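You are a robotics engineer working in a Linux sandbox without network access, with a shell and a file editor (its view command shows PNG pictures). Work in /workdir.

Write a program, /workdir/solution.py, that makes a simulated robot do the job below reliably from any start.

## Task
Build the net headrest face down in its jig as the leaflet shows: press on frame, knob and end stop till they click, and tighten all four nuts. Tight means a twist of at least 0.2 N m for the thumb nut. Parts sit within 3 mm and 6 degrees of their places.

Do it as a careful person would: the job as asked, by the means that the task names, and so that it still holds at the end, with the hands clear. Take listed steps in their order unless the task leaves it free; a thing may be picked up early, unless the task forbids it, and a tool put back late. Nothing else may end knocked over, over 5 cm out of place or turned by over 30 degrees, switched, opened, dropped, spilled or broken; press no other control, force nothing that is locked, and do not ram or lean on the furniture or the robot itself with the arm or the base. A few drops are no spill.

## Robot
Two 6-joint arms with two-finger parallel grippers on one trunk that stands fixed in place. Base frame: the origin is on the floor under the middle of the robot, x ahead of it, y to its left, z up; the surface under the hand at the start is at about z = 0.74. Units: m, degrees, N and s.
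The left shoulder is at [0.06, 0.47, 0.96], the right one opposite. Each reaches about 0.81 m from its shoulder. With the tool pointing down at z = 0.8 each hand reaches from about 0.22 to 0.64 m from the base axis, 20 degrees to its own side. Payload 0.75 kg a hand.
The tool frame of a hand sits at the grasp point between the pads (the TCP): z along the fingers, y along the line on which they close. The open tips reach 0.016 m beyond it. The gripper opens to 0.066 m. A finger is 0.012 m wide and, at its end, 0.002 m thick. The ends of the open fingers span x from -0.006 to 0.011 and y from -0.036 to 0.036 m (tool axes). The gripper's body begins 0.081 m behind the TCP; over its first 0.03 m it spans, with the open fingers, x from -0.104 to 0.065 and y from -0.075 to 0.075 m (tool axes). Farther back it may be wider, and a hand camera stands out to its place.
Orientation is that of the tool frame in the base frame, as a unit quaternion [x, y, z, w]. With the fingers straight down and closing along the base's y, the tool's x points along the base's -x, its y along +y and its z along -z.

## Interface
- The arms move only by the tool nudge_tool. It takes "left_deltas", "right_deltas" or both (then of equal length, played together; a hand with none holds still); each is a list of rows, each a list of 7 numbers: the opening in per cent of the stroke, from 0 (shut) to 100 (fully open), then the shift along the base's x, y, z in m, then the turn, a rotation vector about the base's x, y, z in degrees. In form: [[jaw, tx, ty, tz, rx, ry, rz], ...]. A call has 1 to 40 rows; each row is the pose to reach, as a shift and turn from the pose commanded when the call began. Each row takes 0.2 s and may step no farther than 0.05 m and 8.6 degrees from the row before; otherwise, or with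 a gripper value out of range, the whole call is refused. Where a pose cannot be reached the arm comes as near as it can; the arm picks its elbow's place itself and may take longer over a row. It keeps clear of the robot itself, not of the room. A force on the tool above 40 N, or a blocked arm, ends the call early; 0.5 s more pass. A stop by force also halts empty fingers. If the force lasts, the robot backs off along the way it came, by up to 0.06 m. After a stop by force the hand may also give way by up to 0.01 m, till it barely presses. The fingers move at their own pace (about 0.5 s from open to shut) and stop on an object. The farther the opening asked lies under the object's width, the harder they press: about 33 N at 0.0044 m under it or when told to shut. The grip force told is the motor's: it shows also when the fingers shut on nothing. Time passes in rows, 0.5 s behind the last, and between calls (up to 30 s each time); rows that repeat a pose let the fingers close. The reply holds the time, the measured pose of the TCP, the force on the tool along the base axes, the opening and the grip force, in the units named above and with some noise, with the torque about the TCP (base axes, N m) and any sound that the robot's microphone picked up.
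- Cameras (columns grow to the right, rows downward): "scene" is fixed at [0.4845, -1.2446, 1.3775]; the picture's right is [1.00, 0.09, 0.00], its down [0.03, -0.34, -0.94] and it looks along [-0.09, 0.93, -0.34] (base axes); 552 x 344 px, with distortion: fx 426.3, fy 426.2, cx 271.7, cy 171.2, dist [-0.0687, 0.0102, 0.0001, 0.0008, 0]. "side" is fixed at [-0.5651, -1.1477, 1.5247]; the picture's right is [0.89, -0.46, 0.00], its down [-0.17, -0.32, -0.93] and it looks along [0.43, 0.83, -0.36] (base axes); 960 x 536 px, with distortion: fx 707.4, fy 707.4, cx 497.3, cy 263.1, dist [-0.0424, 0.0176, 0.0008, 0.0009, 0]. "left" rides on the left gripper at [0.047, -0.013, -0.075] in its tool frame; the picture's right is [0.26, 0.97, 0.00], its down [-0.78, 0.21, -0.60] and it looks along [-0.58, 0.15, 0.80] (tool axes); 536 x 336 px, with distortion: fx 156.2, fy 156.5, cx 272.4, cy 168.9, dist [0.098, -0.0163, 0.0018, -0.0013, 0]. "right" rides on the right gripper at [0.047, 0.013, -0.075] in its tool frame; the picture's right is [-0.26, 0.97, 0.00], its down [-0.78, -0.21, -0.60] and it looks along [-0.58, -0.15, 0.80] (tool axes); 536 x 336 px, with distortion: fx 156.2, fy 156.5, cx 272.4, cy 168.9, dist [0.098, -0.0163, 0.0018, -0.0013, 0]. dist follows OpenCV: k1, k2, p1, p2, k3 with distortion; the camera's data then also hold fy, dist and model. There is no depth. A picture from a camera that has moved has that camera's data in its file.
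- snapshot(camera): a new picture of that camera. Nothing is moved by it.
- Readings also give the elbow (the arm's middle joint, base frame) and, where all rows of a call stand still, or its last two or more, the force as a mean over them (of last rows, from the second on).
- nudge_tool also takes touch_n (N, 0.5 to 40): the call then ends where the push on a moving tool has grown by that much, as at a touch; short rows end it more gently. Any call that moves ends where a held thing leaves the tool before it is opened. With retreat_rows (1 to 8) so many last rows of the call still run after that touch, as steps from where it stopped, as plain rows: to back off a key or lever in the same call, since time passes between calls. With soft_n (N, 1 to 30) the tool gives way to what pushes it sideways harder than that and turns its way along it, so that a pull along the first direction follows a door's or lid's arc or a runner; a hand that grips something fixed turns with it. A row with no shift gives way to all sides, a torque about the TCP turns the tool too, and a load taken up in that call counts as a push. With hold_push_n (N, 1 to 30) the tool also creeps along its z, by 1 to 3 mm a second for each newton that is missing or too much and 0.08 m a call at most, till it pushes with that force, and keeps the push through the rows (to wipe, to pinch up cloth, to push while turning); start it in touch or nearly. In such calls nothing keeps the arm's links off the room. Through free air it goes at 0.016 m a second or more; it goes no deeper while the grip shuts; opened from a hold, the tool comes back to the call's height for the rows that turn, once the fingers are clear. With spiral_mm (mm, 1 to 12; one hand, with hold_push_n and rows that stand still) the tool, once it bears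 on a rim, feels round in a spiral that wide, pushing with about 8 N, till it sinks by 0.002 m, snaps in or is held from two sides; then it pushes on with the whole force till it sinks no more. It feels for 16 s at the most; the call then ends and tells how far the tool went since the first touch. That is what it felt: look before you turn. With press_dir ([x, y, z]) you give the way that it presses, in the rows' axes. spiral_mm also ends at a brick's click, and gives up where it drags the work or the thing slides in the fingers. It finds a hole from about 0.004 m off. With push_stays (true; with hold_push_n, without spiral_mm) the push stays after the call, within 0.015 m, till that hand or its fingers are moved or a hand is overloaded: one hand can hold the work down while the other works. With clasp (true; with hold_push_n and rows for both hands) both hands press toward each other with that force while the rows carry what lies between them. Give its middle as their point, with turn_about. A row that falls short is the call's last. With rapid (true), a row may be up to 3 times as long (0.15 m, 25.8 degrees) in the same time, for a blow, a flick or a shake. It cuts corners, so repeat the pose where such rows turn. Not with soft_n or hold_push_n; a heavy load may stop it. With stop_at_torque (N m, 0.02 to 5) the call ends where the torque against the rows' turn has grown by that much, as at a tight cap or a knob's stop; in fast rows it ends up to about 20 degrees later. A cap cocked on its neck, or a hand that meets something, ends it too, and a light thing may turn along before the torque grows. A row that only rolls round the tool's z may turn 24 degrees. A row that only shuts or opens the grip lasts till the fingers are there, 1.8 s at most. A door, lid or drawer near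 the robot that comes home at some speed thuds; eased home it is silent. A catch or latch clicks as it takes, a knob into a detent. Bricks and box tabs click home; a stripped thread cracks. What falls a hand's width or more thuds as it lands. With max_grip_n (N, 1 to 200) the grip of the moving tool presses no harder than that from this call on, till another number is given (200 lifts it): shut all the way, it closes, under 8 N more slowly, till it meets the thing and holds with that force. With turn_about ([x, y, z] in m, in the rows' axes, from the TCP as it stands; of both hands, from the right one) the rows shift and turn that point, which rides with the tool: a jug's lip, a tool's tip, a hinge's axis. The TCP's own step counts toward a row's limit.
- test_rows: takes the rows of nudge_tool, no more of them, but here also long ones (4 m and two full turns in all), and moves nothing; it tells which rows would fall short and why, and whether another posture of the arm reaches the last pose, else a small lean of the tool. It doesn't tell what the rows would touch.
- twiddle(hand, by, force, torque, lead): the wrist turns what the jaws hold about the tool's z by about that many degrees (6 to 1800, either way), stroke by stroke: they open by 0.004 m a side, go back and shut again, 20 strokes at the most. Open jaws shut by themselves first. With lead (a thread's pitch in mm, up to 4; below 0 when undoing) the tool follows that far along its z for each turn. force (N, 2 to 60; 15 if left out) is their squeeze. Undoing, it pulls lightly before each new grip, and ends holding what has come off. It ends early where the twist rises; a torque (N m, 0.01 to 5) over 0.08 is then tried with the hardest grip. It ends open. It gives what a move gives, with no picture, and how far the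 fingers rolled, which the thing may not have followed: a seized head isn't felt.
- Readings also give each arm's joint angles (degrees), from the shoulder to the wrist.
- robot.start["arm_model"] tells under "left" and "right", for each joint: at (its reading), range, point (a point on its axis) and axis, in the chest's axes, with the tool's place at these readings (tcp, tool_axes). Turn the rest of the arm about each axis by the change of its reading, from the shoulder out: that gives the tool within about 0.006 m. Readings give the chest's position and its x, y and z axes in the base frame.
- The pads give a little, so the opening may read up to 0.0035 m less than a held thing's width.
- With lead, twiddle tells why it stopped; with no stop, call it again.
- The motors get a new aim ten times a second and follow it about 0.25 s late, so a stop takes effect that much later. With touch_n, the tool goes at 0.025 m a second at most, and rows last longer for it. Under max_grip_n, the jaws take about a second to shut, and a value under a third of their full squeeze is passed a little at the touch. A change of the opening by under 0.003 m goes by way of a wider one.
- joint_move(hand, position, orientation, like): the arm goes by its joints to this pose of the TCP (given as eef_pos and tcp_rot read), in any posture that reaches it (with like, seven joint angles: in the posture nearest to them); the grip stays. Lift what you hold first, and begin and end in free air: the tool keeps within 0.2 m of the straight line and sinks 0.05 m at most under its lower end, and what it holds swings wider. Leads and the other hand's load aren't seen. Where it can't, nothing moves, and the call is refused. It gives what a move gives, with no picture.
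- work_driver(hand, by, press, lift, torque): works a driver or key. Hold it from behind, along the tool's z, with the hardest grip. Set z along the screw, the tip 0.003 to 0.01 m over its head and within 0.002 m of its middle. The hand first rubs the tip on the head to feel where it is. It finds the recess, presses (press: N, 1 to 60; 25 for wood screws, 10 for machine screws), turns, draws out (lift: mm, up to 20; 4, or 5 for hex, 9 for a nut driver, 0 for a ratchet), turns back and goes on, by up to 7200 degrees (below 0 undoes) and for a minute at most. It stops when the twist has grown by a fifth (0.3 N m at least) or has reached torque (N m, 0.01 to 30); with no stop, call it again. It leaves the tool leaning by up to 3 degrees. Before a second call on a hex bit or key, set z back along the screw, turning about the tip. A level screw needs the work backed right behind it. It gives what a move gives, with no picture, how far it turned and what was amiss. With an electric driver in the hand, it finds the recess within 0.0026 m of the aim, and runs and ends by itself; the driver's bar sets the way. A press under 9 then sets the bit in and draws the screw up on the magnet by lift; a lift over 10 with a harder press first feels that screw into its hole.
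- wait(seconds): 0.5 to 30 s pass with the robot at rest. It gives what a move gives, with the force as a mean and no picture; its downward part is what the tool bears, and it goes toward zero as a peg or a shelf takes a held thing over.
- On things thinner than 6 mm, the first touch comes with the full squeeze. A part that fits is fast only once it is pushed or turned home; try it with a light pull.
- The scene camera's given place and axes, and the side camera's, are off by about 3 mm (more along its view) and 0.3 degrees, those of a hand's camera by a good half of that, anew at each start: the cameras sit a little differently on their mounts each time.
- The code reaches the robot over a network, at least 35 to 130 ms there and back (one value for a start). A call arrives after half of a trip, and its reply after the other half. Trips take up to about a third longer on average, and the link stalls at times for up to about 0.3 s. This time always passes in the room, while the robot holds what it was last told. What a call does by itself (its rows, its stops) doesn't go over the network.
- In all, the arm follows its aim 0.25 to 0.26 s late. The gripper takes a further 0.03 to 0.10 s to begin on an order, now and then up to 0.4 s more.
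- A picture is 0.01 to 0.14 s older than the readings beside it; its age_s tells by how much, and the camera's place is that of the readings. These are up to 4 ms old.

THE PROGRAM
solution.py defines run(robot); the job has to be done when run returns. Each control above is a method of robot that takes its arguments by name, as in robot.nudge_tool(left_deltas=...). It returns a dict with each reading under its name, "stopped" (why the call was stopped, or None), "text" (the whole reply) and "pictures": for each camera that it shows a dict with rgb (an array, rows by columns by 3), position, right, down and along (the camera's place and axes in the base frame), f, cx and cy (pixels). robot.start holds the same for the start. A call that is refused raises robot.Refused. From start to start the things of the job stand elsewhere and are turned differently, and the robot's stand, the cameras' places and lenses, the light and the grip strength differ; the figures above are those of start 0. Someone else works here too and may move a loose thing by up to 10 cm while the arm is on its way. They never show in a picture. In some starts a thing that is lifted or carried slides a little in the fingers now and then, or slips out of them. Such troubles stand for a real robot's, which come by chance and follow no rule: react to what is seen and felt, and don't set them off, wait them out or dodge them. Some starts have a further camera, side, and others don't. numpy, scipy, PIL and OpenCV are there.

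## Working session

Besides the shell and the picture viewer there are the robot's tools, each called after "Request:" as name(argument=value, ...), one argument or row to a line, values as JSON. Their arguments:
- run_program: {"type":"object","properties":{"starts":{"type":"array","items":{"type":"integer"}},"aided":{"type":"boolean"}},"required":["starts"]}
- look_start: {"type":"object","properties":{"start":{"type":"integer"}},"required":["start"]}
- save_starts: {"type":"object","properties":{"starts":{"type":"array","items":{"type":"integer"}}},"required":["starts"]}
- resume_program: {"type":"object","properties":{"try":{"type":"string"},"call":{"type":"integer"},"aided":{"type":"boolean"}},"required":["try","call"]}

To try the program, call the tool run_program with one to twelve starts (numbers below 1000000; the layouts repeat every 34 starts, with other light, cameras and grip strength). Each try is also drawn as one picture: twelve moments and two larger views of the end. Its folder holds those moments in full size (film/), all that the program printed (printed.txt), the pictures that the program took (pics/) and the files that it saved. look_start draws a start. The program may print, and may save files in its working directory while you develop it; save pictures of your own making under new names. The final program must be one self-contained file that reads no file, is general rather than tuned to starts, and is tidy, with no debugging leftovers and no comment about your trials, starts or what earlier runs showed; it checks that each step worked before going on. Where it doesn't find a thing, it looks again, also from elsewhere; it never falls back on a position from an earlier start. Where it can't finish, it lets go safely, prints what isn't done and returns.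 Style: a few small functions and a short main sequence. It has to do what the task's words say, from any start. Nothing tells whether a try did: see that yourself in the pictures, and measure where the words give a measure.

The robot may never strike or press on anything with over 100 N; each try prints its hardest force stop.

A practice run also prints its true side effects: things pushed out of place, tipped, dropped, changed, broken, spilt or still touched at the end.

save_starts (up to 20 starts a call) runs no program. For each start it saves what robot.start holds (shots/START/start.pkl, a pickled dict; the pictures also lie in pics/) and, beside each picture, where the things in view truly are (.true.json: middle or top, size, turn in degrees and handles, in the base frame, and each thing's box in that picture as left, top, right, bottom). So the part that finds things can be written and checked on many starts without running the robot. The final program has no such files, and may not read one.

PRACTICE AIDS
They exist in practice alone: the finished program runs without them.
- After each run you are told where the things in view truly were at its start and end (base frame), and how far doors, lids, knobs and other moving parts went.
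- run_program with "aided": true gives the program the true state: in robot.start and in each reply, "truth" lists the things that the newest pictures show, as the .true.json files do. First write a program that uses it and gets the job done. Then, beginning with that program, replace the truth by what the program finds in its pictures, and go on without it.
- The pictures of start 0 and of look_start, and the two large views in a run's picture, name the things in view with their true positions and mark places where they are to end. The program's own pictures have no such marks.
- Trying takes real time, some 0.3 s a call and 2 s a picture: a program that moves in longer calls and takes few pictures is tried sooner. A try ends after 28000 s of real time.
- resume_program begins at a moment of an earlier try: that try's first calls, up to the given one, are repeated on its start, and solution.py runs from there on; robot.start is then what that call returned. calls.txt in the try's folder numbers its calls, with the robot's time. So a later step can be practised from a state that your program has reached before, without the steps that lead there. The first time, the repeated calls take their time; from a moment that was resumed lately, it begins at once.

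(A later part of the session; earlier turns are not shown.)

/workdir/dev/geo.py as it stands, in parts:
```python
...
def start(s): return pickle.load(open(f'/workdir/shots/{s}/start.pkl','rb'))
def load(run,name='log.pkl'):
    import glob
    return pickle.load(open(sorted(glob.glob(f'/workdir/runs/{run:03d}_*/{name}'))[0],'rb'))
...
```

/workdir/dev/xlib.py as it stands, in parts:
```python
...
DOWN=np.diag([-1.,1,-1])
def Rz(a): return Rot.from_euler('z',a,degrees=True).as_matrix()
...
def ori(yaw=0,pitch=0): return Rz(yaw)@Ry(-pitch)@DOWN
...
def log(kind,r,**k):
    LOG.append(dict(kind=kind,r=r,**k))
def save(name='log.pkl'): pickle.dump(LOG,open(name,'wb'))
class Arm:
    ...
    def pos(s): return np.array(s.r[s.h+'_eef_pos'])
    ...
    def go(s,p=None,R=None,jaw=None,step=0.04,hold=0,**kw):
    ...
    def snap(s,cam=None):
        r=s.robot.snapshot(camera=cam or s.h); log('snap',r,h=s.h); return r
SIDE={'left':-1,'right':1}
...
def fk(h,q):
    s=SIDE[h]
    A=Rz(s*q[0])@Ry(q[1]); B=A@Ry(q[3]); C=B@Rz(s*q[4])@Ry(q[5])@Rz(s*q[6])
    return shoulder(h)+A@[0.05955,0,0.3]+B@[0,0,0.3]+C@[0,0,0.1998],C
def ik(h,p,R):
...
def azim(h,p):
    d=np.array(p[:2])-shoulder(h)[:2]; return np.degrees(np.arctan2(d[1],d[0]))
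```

View /workdir/dev/m.png

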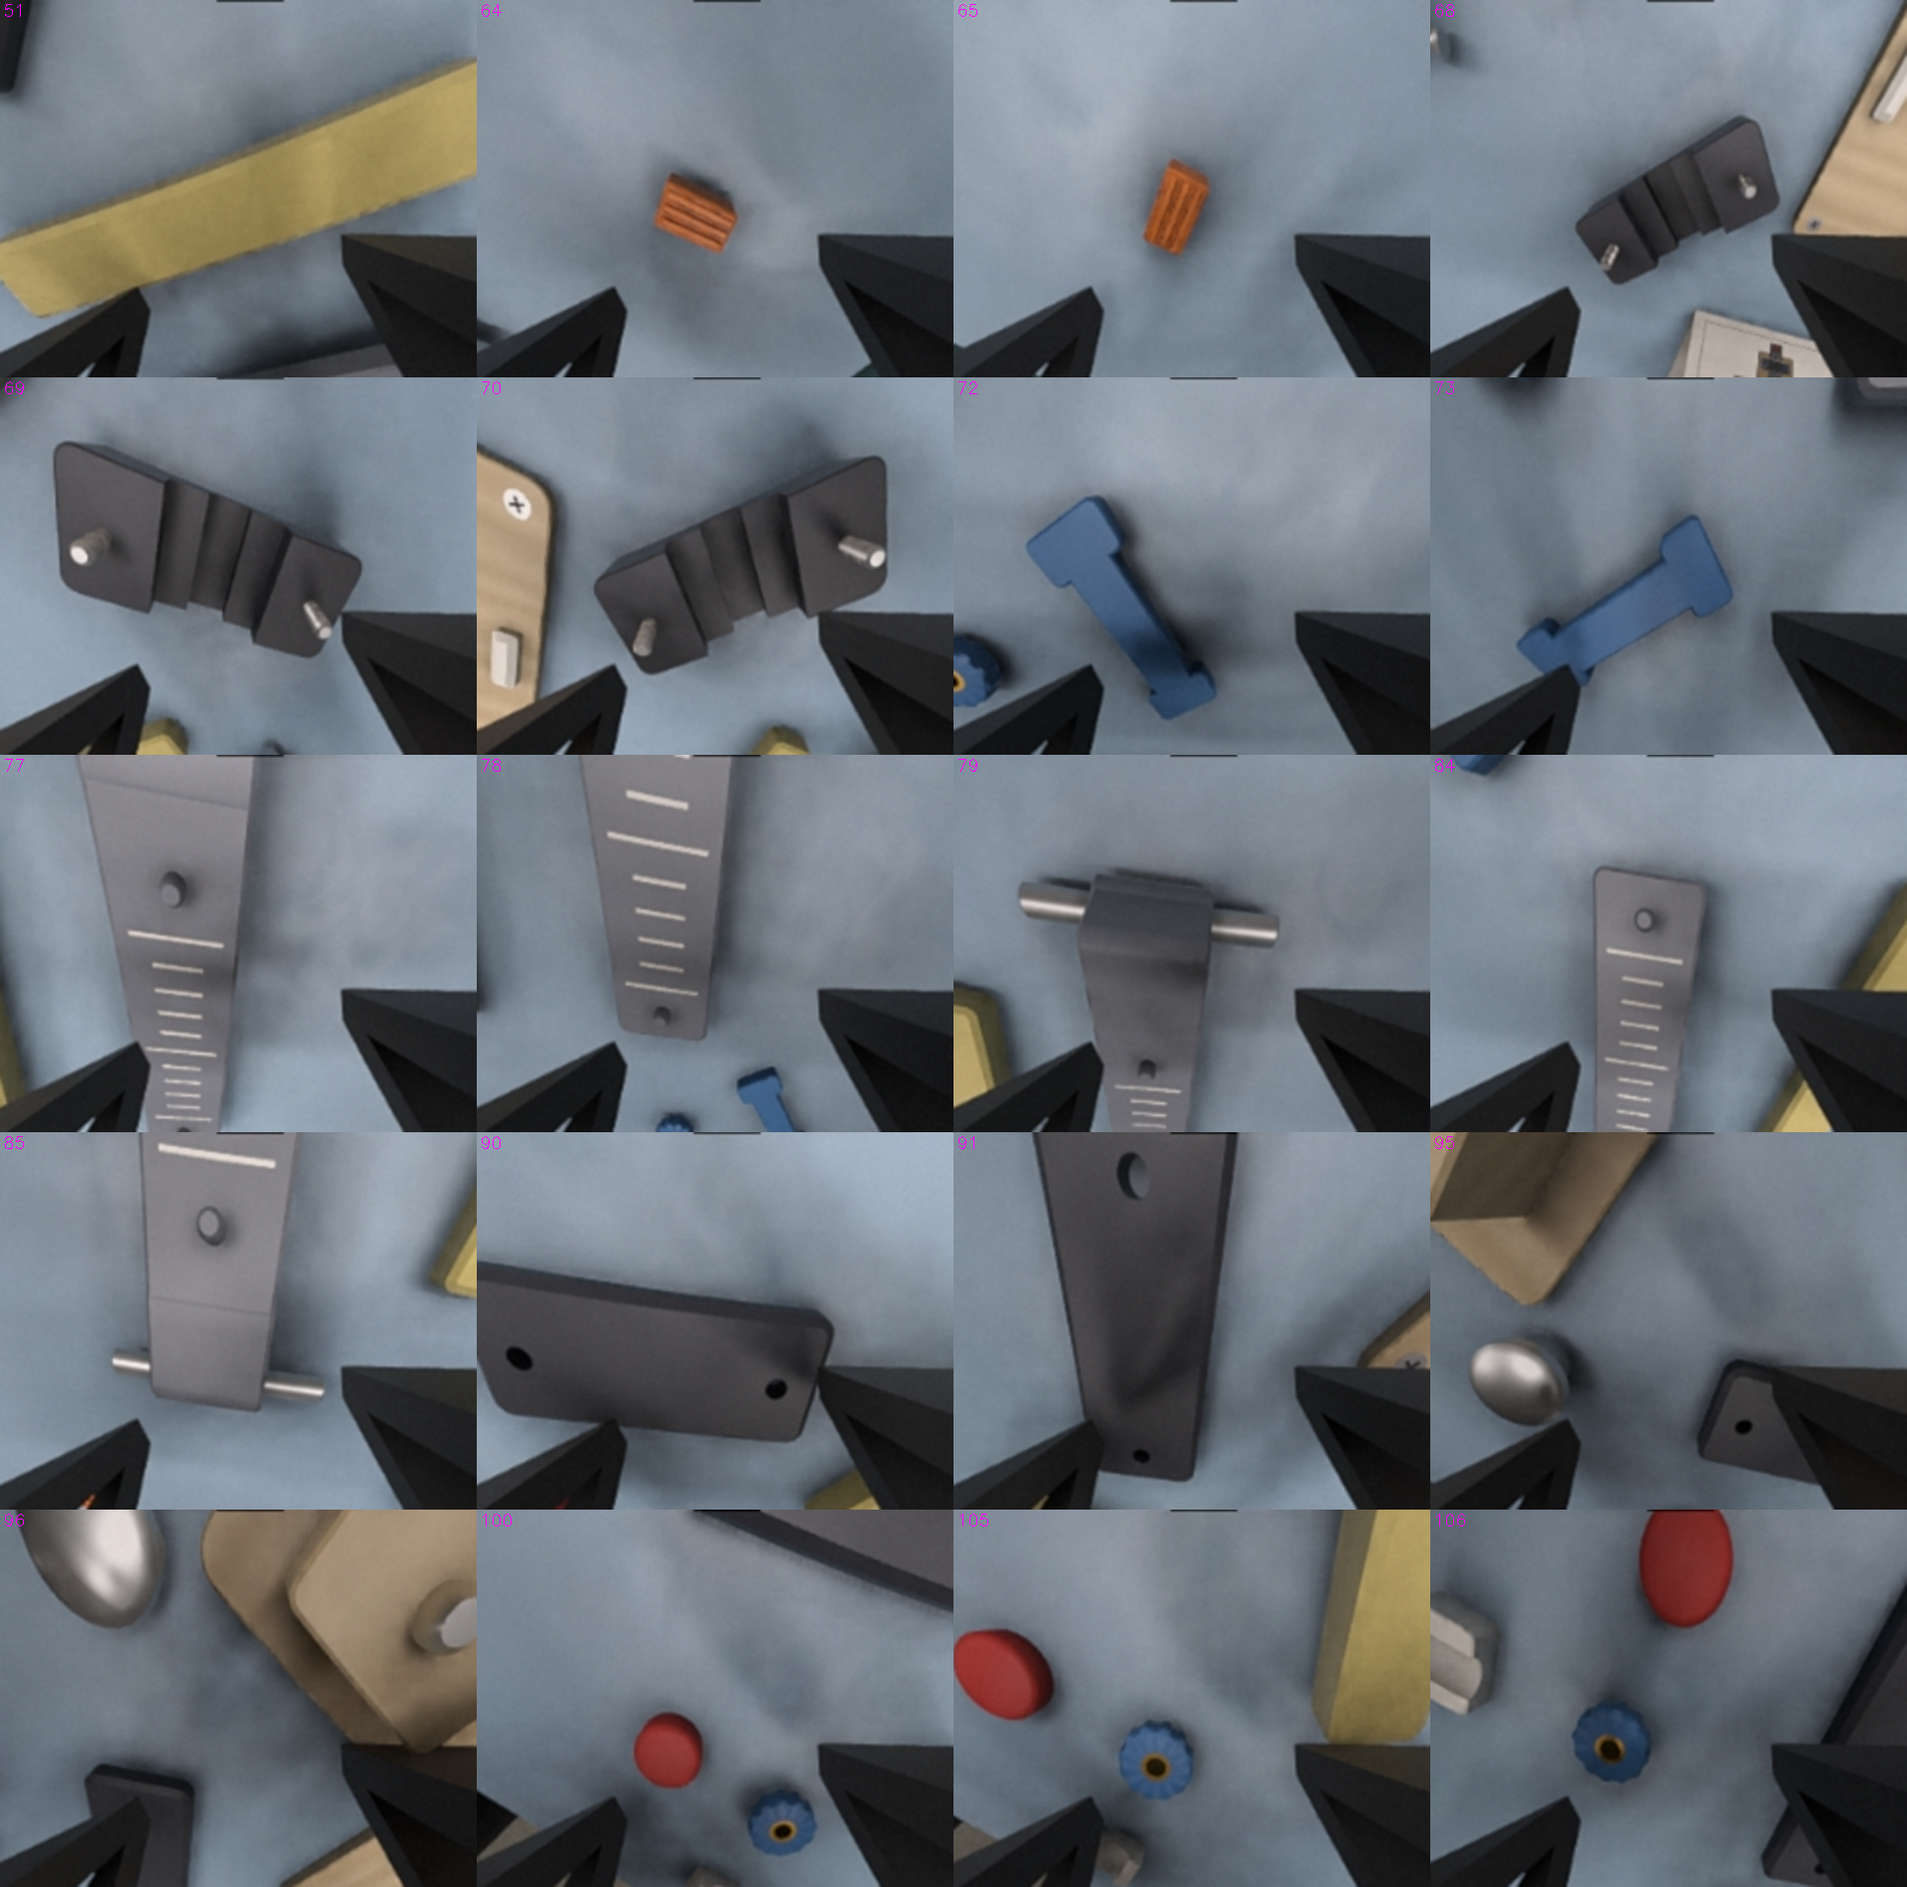

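```bash
cd /workdir/dev; cat >> xlib.py <<'E'
def rows_q(arm,qs,jaw=100):
    rows=[]
    for q in qs:
        p,R=fk(arm.h,q)
        rows.append([float(x) for x in [jaw,*(p-arm.p),*Rot.from_matrix(R@arm.R.T).as_rotvec(degrees=True)]])
    arm.p,arm.R=p,R
    return rows
E
cat > x4.py <<'E'
def run(robot):
    log('start',robot.start)
    arms={h:Arm(robot,h) for h in SIDE}
    P={'left':[0.45,0.08,0.90],'right':[0.38,-0.35,0.88]}
    q0={}
    for h in ('right','left'): arms[h].go(P[h],ori(0,0)); q0[h]=ik(h,P[h],ori(0,0))
    one=np.array([1,1,0,1,1,1,1.])
    def do(ds,tag):
        r=robot.nudge_tool(**{h+'_deltas':rows_q(a,[q0[h]+one*d for d in ds]) for h,a in arms.items()})
        log('q',r,q={h:q0[h]+one*ds[-1] for h in arms},q0=q0,d=ds[-1],tag=tag)
    for d in [1,2,3,2.5,2,1.5,1,0.5,0,-0.5,-0.6,-0.7,-0.8,-0.9,-0.9,-3,-2.5,-2,-1.5,-1,-0.5,0,0.1,0.2,0.3,0.3]: do([d],'step')
    do([2,2,-1.8,-1.8,1.6,1.6,-1.4,-1.4,1.2,1.2,-1,-1,.8,.8,-.6,-.6,.4,.4,-.2,-.2,0],'dither')
    do([-2,-2,1.8,1.8,-1.6,-1.6,1.4,1.4,-1.2,-1.2,1,1,-.8,-.8,.6,.6,-.4,-.4,.2,.2,0],'dither')
    do([0,0,0,0],'rest')
    for h,a in arms.items(): a.snap()
    save()
E
cat xlib.py x4.py > ../solution.py
```

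```text
(no output)
```

Request:
run_program(
  starts=[0,1,2,3],
  aided=true,
)

```text
start 0: the program crashed; ended at 25 s after 29 calls; force stops 0; side effects: none; picture: runs/007_start0/film.png
truly, at the start (base frame, m): net panel middle [0.517, 0.246, 0.751], turned 175.0 degrees; neck cushion middle [0.587, -0.334, 0.751], turned 6.0 degrees; tilt pawl middle [0.453, -0.32, 0.747], turned -170.0 degrees; collar saddle middle [0.567, -0.22, 0.77], turned -177.0 degrees; lift pawl middle [0.375, -0.315, 0.746], turned -100.0 degrees; headrest post middle [0.483, -0.425, 0.752], turned -90.0 degrees; collar cover middle [0.34, -0.241, 0.746], turned 6.0 degrees; pivot liner middle [0.299, -0.144, 0.748], turned 83.0 degrees; pivot clamp middle [0.401, 0.102, 0.747], turned -97.0 degrees; pivot liner middle [0.28, -0.098, 0.748], turned -54.0 degrees; pivot clamp middle [0.349, 0.095, 0.746], turned -94.0 degrees; headrest frame middle [0.55, 0.426, 0.769], turned 170.0 degrees; coat knob middle [0.309, 0.165, 0.754], turned 44.0 degrees; end stop middle [0.325, -0.395, 0.747], turned 102.0 degrees; thumb nut middle [0.272, 0.11, 0.747], turned 143.0 degrees; thumb nut middle [0.404, -0.111, 0.747], turned 82.0 degrees
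truly, at the end (base frame, m): net panel middle [0.517, 0.246, 0.751], turned 175.0 degrees; neck cushion middle [0.587, -0.334, 0.751], turned 6.0 degrees; tilt pawl middle [0.453, -0.32, 0.747], turned -170.0 degrees; collar saddle middle [0.567, -0.22, 0.77], turned -177.0 degrees; lift pawl middle [0.375, -0.315, 0.746], turned -100.0 degrees; headrest post middle [0.483, -0.425, 0.752], turned -90.0 degrees; collar cover middle [0.34, -0.241, 0.746], turned 6.0 degrees; pivot liner middle [0.299, -0.144, 0.748], turned 83.0 degrees; pivot clamp middle [0.401, 0.102, 0.747], turned -97.0 degrees; pivot liner middle [0.28, -0.098, 0.748], turned -54.0 degrees; pivot clamp middle [0.349, 0.095, 0.746], turned -94.0 degrees; headrest frame middle [0.55, 0.426, 0.769], turned 170.0 degrees; coat knob middle [0.309, 0.165, 0.754], turned 44.0 degrees; end stop middle [0.325, -0.395, 0.747], turned 102.0 degrees; thumb nut middle [0.272, 0.11, 0.747], turned 143.0 degrees; thumb nut middle [0.404, -0.111, 0.747], turned 82.0 degrees
Traceback (most recent call last):
  File "solution.py", line 81, in run
    do([2,2,-1.8,-1.8,1.6,1.6,-1.4,-1.4,1.2,1.2,-1,-1,.8,.8,-.6,-.6,.4,.4,-.2,-.2,0],'dither')
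    ~~^^^^^^^^^^^^^^^^^^^^^^^^^^^^^^^^^^^^^^^^^^^^^^^^^^^^^^^^^^^^^^^^^^^^^^^^^^^^^^^^^^^^^^^^
  File "solution.py", line 78, in do
    r=robot.nudge_tool(**{h+'_deltas':rows_q(a,[q0[h]+one*d for d in ds]) for h,a in arms.items()})
Refused: row 3 steps farther than a row can; nothing moved

start 1: the program crashed; ended at 25 s after 29 calls; force stops 0; side effects: none; picture: runs/007_start1/film.png
truly, at the start (base frame, m): net panel middle [0.513, 0.188, 0.751], turned -178.0 degrees; neck cushion middle [0.506, -0.34, 0.751], turned -2.0 degrees; tilt pawl middle [0.318, -0.426, 0.747], turned -80.0 degrees; collar saddle middle [0.523, -0.256, 0.77], turned 13.0 degrees; lift pawl middle [0.356, -0.323, 0.746], turned -87.0 degrees; headrest post middle [0.483, -0.425, 0.752], turned -90.0 degrees; collar cover middle [0.39, -0.236, 0.746], turned 177.0 degrees; pivot liner middle [0.643, -0.237, 0.748], turned 107.0 degrees; pivot clamp middle [0.316, 0.103, 0.746], turned 69.0 degrees; pivot liner middle [0.265, -0.111, 0.748], turned 63.0 degrees; pivot clamp middle [0.28, -0.223, 0.746], turned -147.0 degrees; headrest frame middle [0.593, 0.408, 0.769], turned 24.0 degrees; coat knob middle [0.276, 0.255, 0.754], turned 124.0 degrees; end stop middle [0.281, -0.339, 0.747], turned -32.0 degrees; thumb nut middle [0.359, 0.293, 0.747], turned -16.0 degrees; thumb nut middle [0.312, -0.046, 0.747], turned -173.0 degrees
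truly, at the end (base frame, m): net panel middle [0.513, 0.188, 0.751], turned -178.0 degrees; neck cushion middle [0.506, -0.34, 0.751], turned -2.0 degrees; tilt pawl middle [0.318, -0.426, 0.747], turned -80.0 degrees; collar saddle middle [0.523, -0.256, 0.77], turned 13.0 degrees; lift pawl middle [0.356, -0.323, 0.746], turned -87.0 degrees; headrest post middle [0.483, -0.425, 0.752], turned -90.0 degrees; collar cover middle [0.39, -0.236, 0.746], turned 177.0 degrees; pivot liner middle [0.643, -0.237, 0.748], turned 107.0 degrees; pivot clamp middle [0.316, 0.103, 0.746], turned 69.0 degrees; pivot liner middle [0.265, -0.111, 0.748], turned 63.0 degrees; pivot clamp middle [0.28, -0.223, 0.746], turned -147.0 degrees; headrest frame middle [0.593, 0.408, 0.769], turned 24.0 degrees; coat knob middle [0.276, 0.255, 0.754], turned 124.0 degrees; end stop middle [0.281, -0.339, 0.747], turned -32.0 degrees; thumb nut middle [0.359, 0.293, 0.747], turned -16.0 degrees; thumb nut middle [0.312, -0.046, 0.747], turned -173.0 degrees
Traceback (most recent call last):
  File "solution.py", line 81, in run
    do([2,2,-1.8,-1.8,1.6,1.6,-1.4,-1.4,1.2,1.2,-1,-1,.8,.8,-.6,-.6,.4,.4,-.2,-.2,0],'dither')
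    ~~^^^^^^^^^^^^^^^^^^^^^^^^^^^^^^^^^^^^^^^^^^^^^^^^^^^^^^^^^^^^^^^^^^^^^^^^^^^^^^^^^^^^^^^^
  File "solution.py", line 78, in do
    r=robot.nudge_tool(**{h+'_deltas':rows_q(a,[q0[h]+one*d for d in ds]) for h,a in arms.items()})
Refused: row 3 steps farther than a row can; nothing moved

start 2: the program crashed; ended at 25 s after 29 calls; force stops 0; side effects: none; picture: runs/007_start2/film.png
truly, at the start (base frame, m): net panel middle [0.556, 0.202, 0.751], turned 5.0 degrees; neck cushion middle [0.59, -0.328, 0.751], turned -2.0 degrees; tilt pawl middle [0.422, -0.085, 0.747], turned 159.0 degrees; collar saddle middle [0.66, -0.21, 0.77], turned -171.0 degrees; lift pawl middle [0.411, -0.469, 0.746], turned -99.0 degrees; headrest post middle [0.583, -0.425, 0.752], turned -90.0 degrees; collar cover middle [0.449, -0.179, 0.746], turned 5.0 degrees; pivot liner middle [0.382, -0.293, 0.748], turned -86.0 degrees; pivot clamp middle [0.498, 0.079, 0.746], turned -58.0 degrees; pivot liner middle [0.567, -0.232, 0.748], turned -72.0 degrees; pivot clamp middle [0.394, 0.057, 0.746], turned -176.0 degrees; headrest frame middle [0.61, 0.41, 0.769], turned 30.0 degrees; coat knob middle [0.387, 0.129, 0.754], turned -81.0 degrees; end stop middle [0.43, -0.236, 0.747], turned -76.0 degrees; thumb nut middle [0.426, -0.005, 0.747], turned -26.0 degrees; thumb nut middle [0.687, -0.277, 0.747], turned 136.0 degrees
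truly, at the end (base frame, m): net panel middle [0.556, 0.202, 0.751], turned 5.0 degrees; neck cushion middle [0.59, -0.328, 0.751], turned -2.0 degrees; tilt pawl middle [0.422, -0.085, 0.747], turned 159.0 degrees; collar saddle middle [0.66, -0.21, 0.77], turned -171.0 degrees; lift pawl middle [0.411, -0.469, 0.746], turned -99.0 degrees; headrest post middle [0.583, -0.425, 0.752], turned -90.0 degrees; collar cover middle [0.449, -0.179, 0.746], turned 5.0 degrees; pivot liner middle [0.382, -0.293, 0.748], turned -86.0 degrees; pivot clamp middle [0.498, 0.079, 0.746], turned -58.0 degrees; pivot liner middle [0.567, -0.232, 0.748], turned -72.0 degrees; pivot clamp middle [0.394, 0.057, 0.746], turned -176.0 degrees; headrest frame middle [0.61, 0.41, 0.769], turned 30.0 degrees; coat knob middle [0.387, 0.129, 0.754], turned -81.0 degrees; end stop middle [0.43, -0.236, 0.747], turned -76.0 degrees; thumb nut middle [0.426, -0.005, 0.747], turned -26.0 degrees; thumb nut middle [0.687, -0.277, 0.747], turned 136.0 degrees
Traceback (most recent call last):
  File "solution.py", line 81, in run
    do([2,2,-1.8,-1.8,1.6,1.6,-1.4,-1.4,1.2,1.2,-1,-1,.8,.8,-.6,-.6,.4,.4,-.2,-.2,0],'dither')
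    ~~^^^^^^^^^^^^^^^^^^^^^^^^^^^^^^^^^^^^^^^^^^^^^^^^^^^^^^^^^^^^^^^^^^^^^^^^^^^^^^^^^^^^^^^^
  File "solution.py", line 78, in do
    r=robot.nudge_tool(**{h+'_deltas':rows_q(a,[q0[h]+one*d for d in ds]) for h,a in arms.items()})
Refused: row 3 steps farther than a row can; nothing moved

start 3: the program crashed; ended at 24 s after 29 calls; force stops 0; side effects: none; picture: runs/007_start3/film.png
truly, at the start (base frame, m): net panel middle [0.537, 0.209, 0.751], turned 2.0 degrees; neck cushion middle [0.62, -0.333, 0.751], turned -3.0 degrees; tilt pawl middle [0.443, -0.408, 0.747], turned -23.0 degrees; collar saddle middle [0.654, -0.246, 0.771], turned 11.0 degrees; lift pawl middle [0.472, -0.333, 0.746], turned -80.0 degrees; headrest post middle [0.583, -0.425, 0.752], turned -90.0 degrees; collar cover middle [0.518, -0.233, 0.746], turned -23.0 degrees; pivot liner middle [0.424, -0.244, 0.748], turned 95.0 degrees; pivot clamp middle [0.511, 0.064, 0.746], turned -24.0 degrees; pivot liner middle [0.371, -0.139, 0.748], turned -58.0 degrees; pivot clamp middle [0.397, 0.101, 0.747], turned -69.0 degrees; headrest frame middle [0.553, 0.414, 0.769], turned 32.0 degrees; coat knob middle [0.362, 0.304, 0.754], turned -57.0 degrees; end stop middle [0.387, -0.429, 0.747], turned 34.0 degrees; thumb nut middle [0.401, -0.023, 0.747], turned -171.0 degrees; thumb nut middle [0.376, 0.034, 0.747], turned -139.0 degrees
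truly, at the end (base frame, m): net panel middle [0.537, 0.209, 0.751], turned 2.0 degrees; neck cushion middle [0.62, -0.333, 0.751], turned -3.0 degrees; tilt pawl middle [0.443, -0.408, 0.747], turned -23.0 degrees; collar saddle middle [0.654, -0.246, 0.771], turned 11.0 degrees; lift pawl middle [0.472, -0.333, 0.746], turned -80.0 degrees; headrest post middle [0.583, -0.425, 0.752], turned -90.0 degrees; collar cover middle [0.518, -0.233, 0.746], turned -23.0 degrees; pivot liner middle [0.424, -0.244, 0.748], turned 95.0 degrees; pivot clamp middle [0.511, 0.064, 0.746], turned -24.0 degrees; pivot liner middle [0.371, -0.139, 0.748], turned -58.0 degrees; pivot clamp middle [0.397, 0.101, 0.747], turned -69.0 degrees; headrest frame middle [0.553, 0.414, 0.769], turned 32.0 degrees; coat knob middle [0.362, 0.304, 0.754], turned -57.0 degrees; end stop middle [0.387, -0.429, 0.747], turned 34.0 degrees; thumb nut middle [0.401, -0.023, 0.747], turned -171.0 degrees; thumb nut middle [0.376, 0.034, 0.747], turned -139.0 degrees
Traceback (most recent call last):
  File "solution.py", line 81, in run
    do([2,2,-1.8,-1.8,1.6,1.6,-1.4,-1.4,1.2,1.2,-1,-1,.8,.8,-.6,-.6,.4,.4,-.2,-.2,0],'dither')
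    ~~^^^^^^^^^^^^^^^^^^^^^^^^^^^^^^^^^^^^^^^^^^^^^^^^^^^^^^^^^^^^^^^^^^^^^^^^^^^^^^^^^^^^^^^^
  File "solution.py", line 78, in do
    r=robot.nudge_tool(**{h+'_deltas':rows_q(a,[q0[h]+one*d for d in ds]) for h,a in arms.items()})
Refused: row 3 steps farther than a row can; nothing moved
```

```bash
cd /workdir; ls -la --time-style=full-iso runs/*/log.pkl runs/*/solution.py | cut -c30-
```

```text
7899 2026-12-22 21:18:47.235053432 +0000 runs/004_start0/log.pkl
2778 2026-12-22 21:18:17.152411844 +0000 runs/004_start0/solution.py
4116 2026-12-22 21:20:54.959047696 +0000 runs/005_start16/log.pkl
3478 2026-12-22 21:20:10.865432765 +0000 runs/005_start16/solution.py
7910 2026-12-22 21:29:07.071025596 +0000 runs/006_start16/log.pkl
4226 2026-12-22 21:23:12.039236357 +0000 runs/006_start16/solution.py
3896 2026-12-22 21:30:35.401877757 +0000 runs/007_start0/solution.py
3896 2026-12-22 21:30:36.143644451 +0000 runs/007_start1/solution.py
3896 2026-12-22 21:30:35.986984776 +0000 runs/007_start2/solution.py
3896 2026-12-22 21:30:35.612660234 +0000 runs/007_start3/solution.py
```

```bash
cd /workdir/dev; cat > tail.py <<'E'

_run=run
def run(robot):
    try: _run(robot)
    except Exception:
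        import traceback; print(traceback.format_exc()[-700:])
    finally: save()
E
python3 - <<'E'
s=open('x4.py').read()
s=s.replace("[2,2,-1.8,-1.8,1.6,1.6,-1.4,-1.4,1.2,1.2,-1,-1,.8,.8,-.6,-.6,.4,.4,-.2,-.2,0]","[1.6,1.6,0,-1.4,-1.4,0,1.2,1.2,0,-1,-1,.8,.8,-.6,-.6,.4,.4,-.2,-.2,0]").replace("[-2,-2,1.8,1.8,-1.6,-1.6,1.4,1.4,-1.2,-1.2,1,1,-.8,-.8,.6,.6,-.4,-.4,.2,.2,0]","[-1.6,-1.6,0,1.4,1.4,0,-1.2,-1.2,0,1,1,-.8,-.8,.6,.6,-.4,-.4,.2,.2,0]")
open('x4.py','w').write(s)
E
cat xlib.py x4.py tail.py > ../solution.py
```

```text
(no output)
```

Request:
run_program(
  starts=[0,1],
  aided=true,
)

```text
start 0: the program ran to its end; ended at 36 s after 33 calls; force stops 0; side effects: none; picture: runs/008_start0/film.png
truly, at the start (base frame, m): net panel middle [0.517, 0.246, 0.751], turned 175.0 degrees; neck cushion middle [0.587, -0.334, 0.751], turned 6.0 degrees; tilt pawl middle [0.453, -0.32, 0.747], turned -170.0 degrees; collar saddle middle [0.567, -0.22, 0.77], turned -177.0 degrees; lift pawl middle [0.375, -0.315, 0.746], turned -100.0 degrees; headrest post middle [0.483, -0.425, 0.752], turned -90.0 degrees; collar cover middle [0.34, -0.241, 0.746], turned 6.0 degrees; pivot liner middle [0.299, -0.144, 0.748], turned 83.0 degrees; pivot clamp middle [0.401, 0.102, 0.747], turned -97.0 degrees; pivot liner middle [0.28, -0.098, 0.748], turned -54.0 degrees; pivot clamp middle [0.349, 0.095, 0.746], turned -94.0 degrees; headrest frame middle [0.55, 0.426, 0.769], turned 170.0 degrees; coat knob middle [0.309, 0.165, 0.754], turned 44.0 degrees; end stop middle [0.325, -0.395, 0.747], turned 102.0 degrees; thumb nut middle [0.272, 0.11, 0.747], turned 143.0 degrees; thumb nut middle [0.404, -0.111, 0.747], turned 82.0 degrees
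truly, at the end (base frame, m): net panel middle [0.517, 0.246, 0.751], turned 175.0 degrees; neck cushion middle [0.587, -0.334, 0.751], turned 6.0 degrees; tilt pawl middle [0.453, -0.32, 0.747], turned -170.0 degrees; collar saddle middle [0.567, -0.22, 0.77], turned -177.0 degrees; lift pawl middle [0.375, -0.315, 0.746], turned -100.0 degrees; headrest post middle [0.483, -0.425, 0.752], turned -90.0 degrees; collar cover middle [0.34, -0.241, 0.746], turned 6.0 degrees; pivot liner middle [0.299, -0.144, 0.748], turned 83.0 degrees; pivot clamp middle [0.401, 0.102, 0.747], turned -97.0 degrees; pivot liner middle [0.28, -0.098, 0.748], turned -54.0 degrees; pivot clamp middle [0.349, 0.095, 0.746], turned -94.0 degrees; headrest frame middle [0.55, 0.426, 0.769], turned 170.0 degrees; coat knob middle [0.309, 0.165, 0.754], turned 44.0 degrees; end stop middle [0.325, -0.395, 0.747], turned 102.0 degrees; thumb nut middle [0.272, 0.11, 0.747], turned 143.0 degrees; thumb nut middle [0.404, -0.111, 0.747], turned 82.0 degrees

start 1: the program ran to its end; ended at 36 s after 33 calls; force stops 0; side effects: none; picture: runs/008_start1/film.png
truly, at the start (base frame, m): net panel middle [0.513, 0.188, 0.751], turned -178.0 degrees; neck cushion middle [0.506, -0.34, 0.751], turned -2.0 degrees; tilt pawl middle [0.318, -0.426, 0.747], turned -80.0 degrees; collar saddle middle [0.523, -0.256, 0.77], turned 13.0 degrees; lift pawl middle [0.356, -0.323, 0.746], turned -87.0 degrees; headrest post middle [0.483, -0.425, 0.752], turned -90.0 degrees; collar cover middle [0.39, -0.236, 0.746], turned 177.0 degrees; pivot liner middle [0.643, -0.237, 0.748], turned 107.0 degrees; pivot clamp middle [0.316, 0.103, 0.746], turned 69.0 degrees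; pivot liner middle [0.265, -0.111, 0.748], turned 63.0 degrees; pivot clamp middle [0.28, -0.223, 0.746], turned -147.0 degrees; headrest frame middle [0.593, 0.408, 0.769], turned 24.0 degrees; coat knob middle [0.276, 0.255, 0.754], turned 124.0 degrees; end stop middle [0.281, -0.339, 0.747], turned -32.0 degrees; thumb nut middle [0.359, 0.293, 0.747], turned -16.0 degrees; thumb nut middle [0.312, -0.046, 0.747], turned -173.0 degrees
truly, at the end (base frame, m): net panel middle [0.513, 0.188, 0.751], turned -178.0 degrees; neck cushion middle [0.506, -0.34, 0.751], turned -2.0 degrees; tilt pawl middle [0.318, -0.426, 0.747], turned -80.0 degrees; collar saddle middle [0.523, -0.256, 0.77], turned 13.0 degrees; lift pawl middle [0.356, -0.323, 0.746], turned -87.0 degrees; headrest post middle [0.483, -0.425, 0.752], turned -90.0 degrees; collar cover middle [0.39, -0.236, 0.746], turned 177.0 degrees; pivot liner middle [0.643, -0.237, 0.748], turned 107.0 degrees; pivot clamp middle [0.316, 0.103, 0.746], turned 69.0 degrees; pivot liner middle [0.265, -0.111, 0.748], turned 63.0 degrees; pivot clamp middle [0.28, -0.223, 0.746], turned -147.0 degrees; headrest frame middle [0.593, 0.408, 0.769], turned 24.0 degrees; coat knob middle [0.276, 0.255, 0.754], turned 124.0 degrees; end stop middle [0.281, -0.339, 0.747], turned -32.0 degrees; thumb nut middle [0.359, 0.293, 0.747], turned -16.0 degrees; thumb nut middle [0.312, -0.046, 0.747], turned -173.0 degrees
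```

```bash
cd /workdir/dev; python3 - <<'E'
from geo import *
np.set_printoptions(precision=1,suppress=True,linewidth=220,formatter={'float':lambda x:f'{x:.1f}'})
A,B=load(11),load(12)
J=[0,1,3,4,5,6]
for a,b in zip(A,B):
    if a['kind']=='q':
        print(a['d'],*[(np.array(l['r'][h+'_joint angles'])-l['q'][h])[J] for l,h in ((a,'left'),(a,'right'),(b,'left'))],np.array(a['r']['left_ft_force']))
E
```

```text
Traceback (most recent call last):
  File "<stdin>", line 3, in <module>
  File "/workdir/dev/geo.py", line 27, in load
    return pickle.load(open(sorted(glob.glob(f'/workdir/runs/{run:03d}_*/{name}'))[0],'rb'))
                            ~~~~~~~~~~~~~~~~~~~~~~~~~~~~~~~~~~~~~~~~~~~~~~~~~~~~~~^^^
IndexError: list index out of range
```

```bash
cd /workdir/dev; sed -i "s|def load(run,name='log.pkl'):|def load(run,st='*',name='log.pkl'):|; s|{run:03d}_\*/{name}|{run:03d}_start{st}/{name}|" geo.py; python3 - <<'E'
from geo import *
np.set_printoptions(precision=1,suppress=True,linewidth=220,formatter={'float':lambda x:f'{x:.1f}'})
A,B=load(8,0),load(8,1)
J=[0,1,3,4,5,6]
for a,b in zip(A,B):
    if a['kind']=='q':
        print(a['d'],*[(np.array(l['r'][h+'_joint angles'])-l['q'][h])[J] for l,h in ((a,'left'),(a,'right'),(b,'left'))],np.array(a['r']['left_ft_force']))
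E
```

```text
1 [0.0 -1.0 1.0 -0.4 -0.8 -0.0] [-0.5 -1.1 -0.4 0.6 0.7 -0.9] [0.0 -1.2 1.5 -0.3 -1.1 -0.2] [-0.6 -0.8 3.1]
2 [0.0 -0.8 0.4 -0.5 -0.6 -0.2] [-0.6 -1.3 -0.4 0.5 0.7 -1.1] [0.0 -0.9 1.2 -0.3 -1.0 -0.2] [0.6 -0.8 2.4]
3 [0.2 -0.9 0.8 -0.7 -0.8 0.2] [-0.8 -1.4 -0.1 0.6 0.4 -1.3] [-0.1 -1.1 1.4 -0.3 -1.3 -0.2] [-1.0 0.3 2.3]
2.5 [0.2 -0.4 0.8 -0.3 -0.1 0.4] [-0.4 -0.9 0.5 0.8 0.8 -0.8] [0.1 -0.5 1.9 0.1 -0.6 -0.0] [-8.4 9.4 -0.7]
2 [0.2 0.1 1.3 -0.2 -0.1 0.5] [-0.5 -0.4 0.7 1.0 1.2 -0.7] [0.2 -0.1 1.5 -0.1 -0.4 0.2] [-4.9 4.7 -0.5]
1.5 [0.3 0.6 1.0 -0.3 -0.2 0.2] [-0.3 -0.2 0.4 0.8 1.2 -0.6] [0.1 0.4 1.6 0.2 -0.5 0.2] [-0.3 0.1 -1.2]
1 [0.4 1.1 0.9 -0.5 -0.0 0.5] [-0.5 -0.2 0.9 1.0 0.7 -1.2] [0.1 0.8 1.7 0.1 -0.5 0.3] [-0.2 0.6 -3.2]
0.5 [0.3 1.3 0.7 -0.4 -0.0 0.4] [-0.2 -0.1 0.9 1.0 0.8 -0.6] [0.1 1.1 1.7 0.0 -0.3 -0.1] [5.0 -5.1 -1.4]
0 [0.2 1.5 0.4 -0.2 0.2 0.5] [-0.3 0.1 0.4 1.0 1.0 -0.8] [0.2 1.3 1.5 -0.1 -0.3 0.1] [0.4 -0.7 -4.5]
-0.5 [0.2 1.2 0.8 -0.3 -0.2 0.1] [-0.3 -0.0 0.6 1.0 0.9 -0.9] [0.0 1.0 2.0 0.3 -0.6 -0.0] [-1.1 0.0 -3.4]
-0.6 [0.2 1.2 0.8 -0.2 -0.0 0.1] [-0.4 -0.0 0.6 1.1 0.9 -1.1] [0.1 1.1 1.9 0.2 -0.7 0.1] [-1.0 0.9 -3.8]
-0.7 [0.3 0.9 1.1 -0.3 -0.7 0.2] [-0.4 -0.1 0.7 1.1 0.8 -1.0] [0.1 1.1 1.6 0.1 -0.6 0.1] [12.6 -11.5 0.3]
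-0.8 [0.2 1.0 1.2 -0.2 -0.6 0.1] [-0.5 -0.0 0.6 1.2 0.9 -1.0] [0.2 1.2 1.6 0.0 -0.5 0.2] [1.7 -0.9 -3.3]
-0.9 [0.2 1.0 1.1 -0.2 -0.4 0.2] [-0.5 -0.1 0.7 1.3 0.8 -1.0] [0.1 1.2 1.6 0.1 -0.4 0.1] [-0.5 0.6 -4.0]
-0.9 [0.2 1.0 1.0 -0.2 -0.4 0.2] [-0.5 -0.1 0.7 1.3 0.7 -1.0] [0.1 1.2 1.5 0.1 -0.4 0.1] [-0.4 0.5 -4.3]
-3 [-0.1 1.4 1.1 0.0 -0.1 0.3] [-0.5 0.2 0.7 1.2 1.0 -1.1] [-0.2 1.4 1.1 0.0 -0.5 0.1] [1.4 -0.9 -3.0]
-2.5 [-0.1 0.9 0.4 -0.4 -0.4 -0.3] [-0.5 -0.3 0.1 0.8 0.4 -1.3] [-0.2 0.8 1.3 -0.1 -1.0 -0.4] [4.4 -3.3 -1.1]
-2 [0.0 0.4 0.6 -0.5 -0.8 -0.1] [-0.6 -0.8 -0.2 0.8 0.3 -1.2] [-0.2 0.3 1.1 -0.1 -0.9 -0.0] [6.1 -6.8 -0.4]
-1.5 [0.0 -0.1 0.4 -0.4 -0.7 -0.2] [-0.7 -1.1 -0.0 0.9 0.4 -1.5] [-0.1 -0.1 1.2 -0.3 -1.1 -0.1] [1.7 -2.0 1.3]
-1 [-0.1 -0.6 0.9 -0.4 -0.9 0.1] [-0.7 -1.2 -0.0 0.9 0.4 -1.2] [-0.1 -0.6 1.1 -0.2 -1.1 -0.3] [1.0 -1.9 2.5]
-0.5 [0.0 -0.7 0.7 -0.6 -0.7 0.1] [-0.7 -1.3 -0.0 0.7 0.4 -1.4] [-0.2 -0.8 1.1 0.0 -1.1 -0.3] [1.5 -0.8 1.4]
0 [0.0 -0.8 0.9 -0.5 -0.9 -0.1] [-0.9 -1.3 0.1 1.0 0.2 -1.6] [-0.1 -0.7 0.9 -0.3 -0.9 -0.1] [1.6 -1.1 1.8]
0.1 [0.1 -0.6 1.1 -0.6 -0.7 -0.0] [-0.7 -1.3 0.3 0.9 0.5 -1.5] [-0.1 -0.8 1.8 -0.3 -1.2 -0.1] [-7.9 8.4 -1.1]
0.2 [0.0 -0.6 1.0 -0.7 -0.8 -0.1] [-0.7 -1.3 0.4 0.8 0.4 -1.5] [-0.2 -0.8 1.6 -0.1 -1.1 -0.2] [-1.0 -0.2 2.3]
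0.3 [-0.1 -0.6 0.9 -0.6 -0.6 -0.2] [-0.4 -1.4 0.3 0.7 0.3 -0.7] [-0.2 -0.8 1.5 -0.2 -1.1 -0.2] [-3.6 5.8 -0.1]
0.3 [-0.1 -0.6 0.9 -0.5 -0.6 -0.1] [-0.4 -1.4 0.3 0.7 0.3 -0.7] [-0.1 -0.8 1.5 -0.2 -1.1 -0.2] [-5.4 6.0 0.3]
0 [0.0 0.4 1.0 -0.5 -0.8 0.1] [-0.5 -0.7 0.4 0.8 0.6 -0.7] [-0.2 0.2 1.7 -0.2 -1.1 -0.1] [6.6 -5.9 0.1]
0 [0.1 0.2 0.9 -0.2 -0.4 0.1] [-0.5 -0.6 0.1 0.9 0.8 -1.2] [0.0 0.0 1.3 -0.1 -0.6 -0.1] [3.8 -4.0 -0.5]
0 [0.1 0.2 0.9 -0.2 -0.4 0.1] [-0.5 -0.6 0.1 0.9 0.8 -1.2] [0.0 0.0 1.3 -0.1 -0.6 -0.1] [3.9 -4.3 1.0]
```

```bash
cd /workdir/dev; python3 - <<'E'
from geo import *
from xlib import fk,ik,Rz,azim
np.set_printoptions(precision=1,suppress=True,linewidth=220,formatter={'float':lambda x:f'{x:.1f}'})
A,B=load(8,0),load(8,1)
J=[0,1,3,4,5,6]
t0=0
for a,b in zip(A,B):
    if a['kind']=='q':
        o=[]
        for l,h in ((a,'left'),(a,'right')):
            p,R=fk(h,l['q'][h]); pm=np.array(l['r'][h+'_eef_pos'])
            o+=[Rz(-azim(h,p))@(pm-p)*1e3]
        o+=[(fk('left',a['r']['left_joint angles'])[0]-a['r']['left_eef_pos'])*1e3,np.array(a['r']['left_joint angles'])[J]]
        print(a['d'],round(a['r']['clock']-t0,1),*o);t0=a['r']['clock']
E
```

```text
1 5.0 [-0.0 1.8 3.8] [2.3 -1.0 8.6] [-0.3 -0.2 0.1] [46.0 44.7 53.4 0.6 84.1 46.0]
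2 0.8 [1.4 1.5 5.0] [2.1 -1.7 9.1] [0.4 0.0 -0.0] [47.0 45.9 53.8 1.5 85.3 46.8]
3 0.8 [0.5 0.6 3.7] [1.7 -2.4 8.2] [0.1 -0.1 0.0] [48.2 46.8 55.2 2.3 86.1 48.2]
2.5 0.8 [-2.9 -0.6 -1.0] [-4.3 0.9 3.7] [0.1 -0.5 0.5] [47.7 46.8 54.7 2.2 86.3 47.9]
2 0.8 [-5.3 -0.8 -7.6] [-7.9 0.5 0.3] [-0.4 -0.1 0.2] [47.2 46.8 54.7 1.8 85.8 47.5]
1.5 0.8 [-4.4 -1.5 -11.0] [-6.4 0.6 -0.1] [-0.3 -0.1 0.2] [46.8 46.8 53.9 1.2 85.2 46.7]
1 0.8 [-5.4 -1.7 -15.2] [-7.8 0.7 -1.6] [-0.3 -0.3 0.0] [46.4 46.8 53.3 0.5 84.9 46.5]
0.5 0.8 [-4.7 -1.3 -16.7] [-8.1 1.9 -2.8] [-0.0 -0.3 0.4] [45.8 46.5 52.6 0.1 84.4 45.9]
0 1.0 [-3.8 -1.4 -16.5] [-6.1 1.3 -1.7] [-0.0 0.3 -0.3] [45.2 46.2 51.8 -0.2 84.1 45.5]
-0.5 1.0 [-3.9 -0.9 -16.0] [-6.7 1.2 -2.3] [0.2 -0.2 -0.1] [44.7 45.4 51.7 -0.8 83.2 44.6]
-0.6 0.7 [-4.0 -1.3 -16.2] [-6.6 1.0 -2.5] [-0.1 0.3 0.1] [44.6 45.3 51.6 -0.8 83.3 44.5]
-0.7 0.8 [-2.5 -1.7 -14.4] [-6.6 1.0 -2.1] [-0.3 0.1 -0.4] [44.6 44.9 51.8 -1.0 82.5 44.5]
-0.8 0.8 [-3.5 -1.0 -15.9] [-7.0 0.8 -2.6] [-0.2 -0.1 -0.5] [44.4 44.9 51.8 -1.0 82.5 44.3]
-0.9 0.8 [-3.8 -1.5 -16.0] [-7.2 0.6 -2.7] [0.2 0.2 0.1] [44.3 44.8 51.6 -1.1 82.6 44.3]
-0.9 0.8 [-3.6 -1.5 -15.6] [-7.0 0.6 -2.5] [0.3 0.0 0.3] [44.3 44.8 51.5 -1.1 82.6 44.3]
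-3 0.8 [-3.9 1.1 -20.5] [-7.8 0.4 -5.3] [-0.1 0.1 -0.1] [41.9 43.1 49.5 -3.0 80.8 42.3]
-2.5 0.8 [-0.6 2.1 -11.7] [-1.8 -1.0 1.1] [0.4 0.0 0.4] [42.4 43.1 49.3 -2.9 81.0 42.2]
-2 0.8 [0.7 1.8 -7.1] [0.6 -1.3 5.7] [-0.3 0.1 -0.2] [43.0 43.1 50.0 -2.5 81.1 42.9]
-1.5 0.8 [1.0 1.0 -1.1] [-0.3 -1.2 6.6] [0.4 0.2 -0.2] [43.5 43.1 50.3 -1.9 81.7 43.3]
-1 0.8 [0.7 2.0 1.1] [-0.0 -1.5 7.7] [-0.0 0.6 -0.2] [43.9 43.1 51.3 -1.4 82.0 44.1]
-0.5 0.8 [0.8 2.2 2.9] [0.1 -2.3 7.7] [-0.3 0.2 -0.1] [44.5 43.5 51.6 -1.1 82.7 44.6]
0 0.8 [0.6 1.8 2.8] [0.6 -2.6 7.6] [-0.2 0.1 -0.1] [45.0 43.9 52.3 -0.5 83.0 44.9]
0.1 0.7 [-1.4 1.3 -0.8] [-2.0 -1.5 6.4] [-0.1 -0.2 0.5] [45.2 44.2 52.6 -0.5 83.3 45.1]
0.2 0.8 [-0.6 2.0 0.6] [-1.6 -1.6 6.5] [0.4 0.3 -0.3] [45.2 44.3 52.6 -0.5 83.3 45.1]
0.3 0.8 [-0.8 2.5 1.2] [-0.9 0.2 7.0] [0.4 0.4 -0.5] [45.2 44.4 52.6 -0.3 83.6 45.1]
0.3 0.8 [-0.8 2.4 0.9] [-1.1 0.1 6.9] [0.2 0.3 -0.2] [45.2 44.4 52.6 -0.2 83.6 45.2]
0 4.6 [-1.4 1.6 -9.1] [-3.7 -0.1 2.1] [-0.1 0.3 -0.3] [45.0 45.1 52.4 -0.5 83.1 45.1]
0 4.6 [-2.3 -0.1 -7.3] [-2.7 0.0 3.3] [-0.2 0.0 0.4] [45.1 44.9 52.3 -0.2 83.5 45.1]
0 1.4 [-2.3 -0.1 -7.3] [-2.7 0.0 3.3] [-0.2 -0.1 0.4] [45.1 44.9 52.3 -0.2 83.5 45.1]
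```

```bash
cd /workdir/dev; cat > x5.py <<'E'
def run(robot):
    log('start',robot.start)
    arms={h:Arm(robot,h) for h in SIDE}
    P={'left':np.array([0.45,0.08,0.90]),'right':np.array([0.38,-0.35,0.88])}
    for h in ('right','left'):
        a=arms[h]; a.R=DOWN; a.go(P[h],ori(0,0))
        try:
            r=robot.joint_move(hand=h,position=list(P[h]),orientation=[0,1,0,0]); print([t for t in r['text'].split('\n') if t.split(':')[0] not in r],r['clock'],r[h+'_eef_pos'],a.pos())
        except robot.Refused as e: print(e)
    def do(d,tag,n=1,hold=0,**kw):
        rows={}
        for h,a in arms.items():
            v=P[h]+Rz(azim(h,P[h]))@d-a.p; a.p=a.p+v
            rows[h+'_deltas']=[[100,*map(float,v*min(i,n)/n),0,0,0] for i in range(1,n+hold+1)]
        r=robot.nudge_tool(**rows,**kw)
        log('c',r,p={h:a.p for h,a in arms.items()},tag=tag,d=d)
    for tag,st,k in (('z1',[0,0,-.002],{}),('z1h',[0,0,-.002],dict(hold=4)),('z4',[0,0,-.002],dict(n=4)),('zt',[0,0,-.002],dict(touch_n=30)),('x',[0.0005,0,0],{}),('y',[0,0.0005,0],{}),('tiny',[0,0,-0.00002],{})):
        do(np.array([0,0,0.04]),'up',3);do(np.zeros(3),tag,3)
        for i in range(1,13): do(np.array(st)*i,tag,**k)
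E
cat xlib.py x5.py tail.py > ../solution.py
```

```text
(no output)
```

Request:
run_program(
  starts=[0],
  aided=true,
)

```text
start 0: the program ran to its end; ended at 105 s after 102 calls; force stops 0; side effects: none; picture: runs/009_start0/film.png
truly, at the start (base frame, m): net panel middle [0.517, 0.246, 0.751], turned 175.0 degrees; neck cushion middle [0.587, -0.334, 0.751], turned 6.0 degrees; tilt pawl middle [0.453, -0.32, 0.747], turned -170.0 degrees; collar saddle middle [0.567, -0.22, 0.77], turned -177.0 degrees; lift pawl middle [0.375, -0.315, 0.746], turned -100.0 degrees; headrest post middle [0.483, -0.425, 0.752], turned -90.0 degrees; collar cover middle [0.34, -0.241, 0.746], turned 6.0 degrees; pivot liner middle [0.299, -0.144, 0.748], turned 83.0 degrees; pivot clamp middle [0.401, 0.102, 0.747], turned -97.0 degrees; pivot liner middle [0.28, -0.098, 0.748], turned -54.0 degrees; pivot clamp middle [0.349, 0.095, 0.746], turned -94.0 degrees; headrest frame middle [0.55, 0.426, 0.769], turned 170.0 degrees; coat knob middle [0.309, 0.165, 0.754], turned 44.0 degrees; end stop middle [0.325, -0.395, 0.747], turned 102.0 degrees; thumb nut middle [0.272, 0.11, 0.747], turned 143.0 degrees; thumb nut middle [0.404, -0.111, 0.747], turned 82.0 degrees
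truly, at the end (base frame, m): net panel middle [0.517, 0.246, 0.751], turned 175.0 degrees; neck cushion middle [0.587, -0.334, 0.751], turned 6.0 degrees; tilt pawl middle [0.453, -0.32, 0.747], turned -170.0 degrees; collar saddle middle [0.567, -0.22, 0.77], turned -177.0 degrees; lift pawl middle [0.375, -0.315, 0.746], turned -100.0 degrees; headrest post middle [0.483, -0.425, 0.752], turned -90.0 degrees; collar cover middle [0.34, -0.241, 0.746], turned 6.0 degrees; pivot liner middle [0.299, -0.144, 0.748], turned 83.0 degrees; pivot clamp middle [0.401, 0.102, 0.747], turned -97.0 degrees; pivot liner middle [0.28, -0.098, 0.748], turned -54.0 degrees; pivot clamp middle [0.349, 0.095, 0.746], turned -94.0 degrees; headrest frame middle [0.55, 0.426, 0.769], turned 170.0 degrees; coat knob middle [0.309, 0.165, 0.754], turned 44.0 degrees; end stop middle [0.325, -0.395, 0.747], turned 102.0 degrees; thumb nut middle [0.272, 0.11, 0.747], turned 143.0 degrees; thumb nut middle [0.404, -0.111, 0.747], turned 82.0 degrees
[] 3.2 [0.3794, -0.3502, 0.8791] [ 0.3801 -0.3498  0.8889]
[] 5.8 [0.4489, 0.0814, 0.8944] [0.4478 0.0825 0.8993]
```

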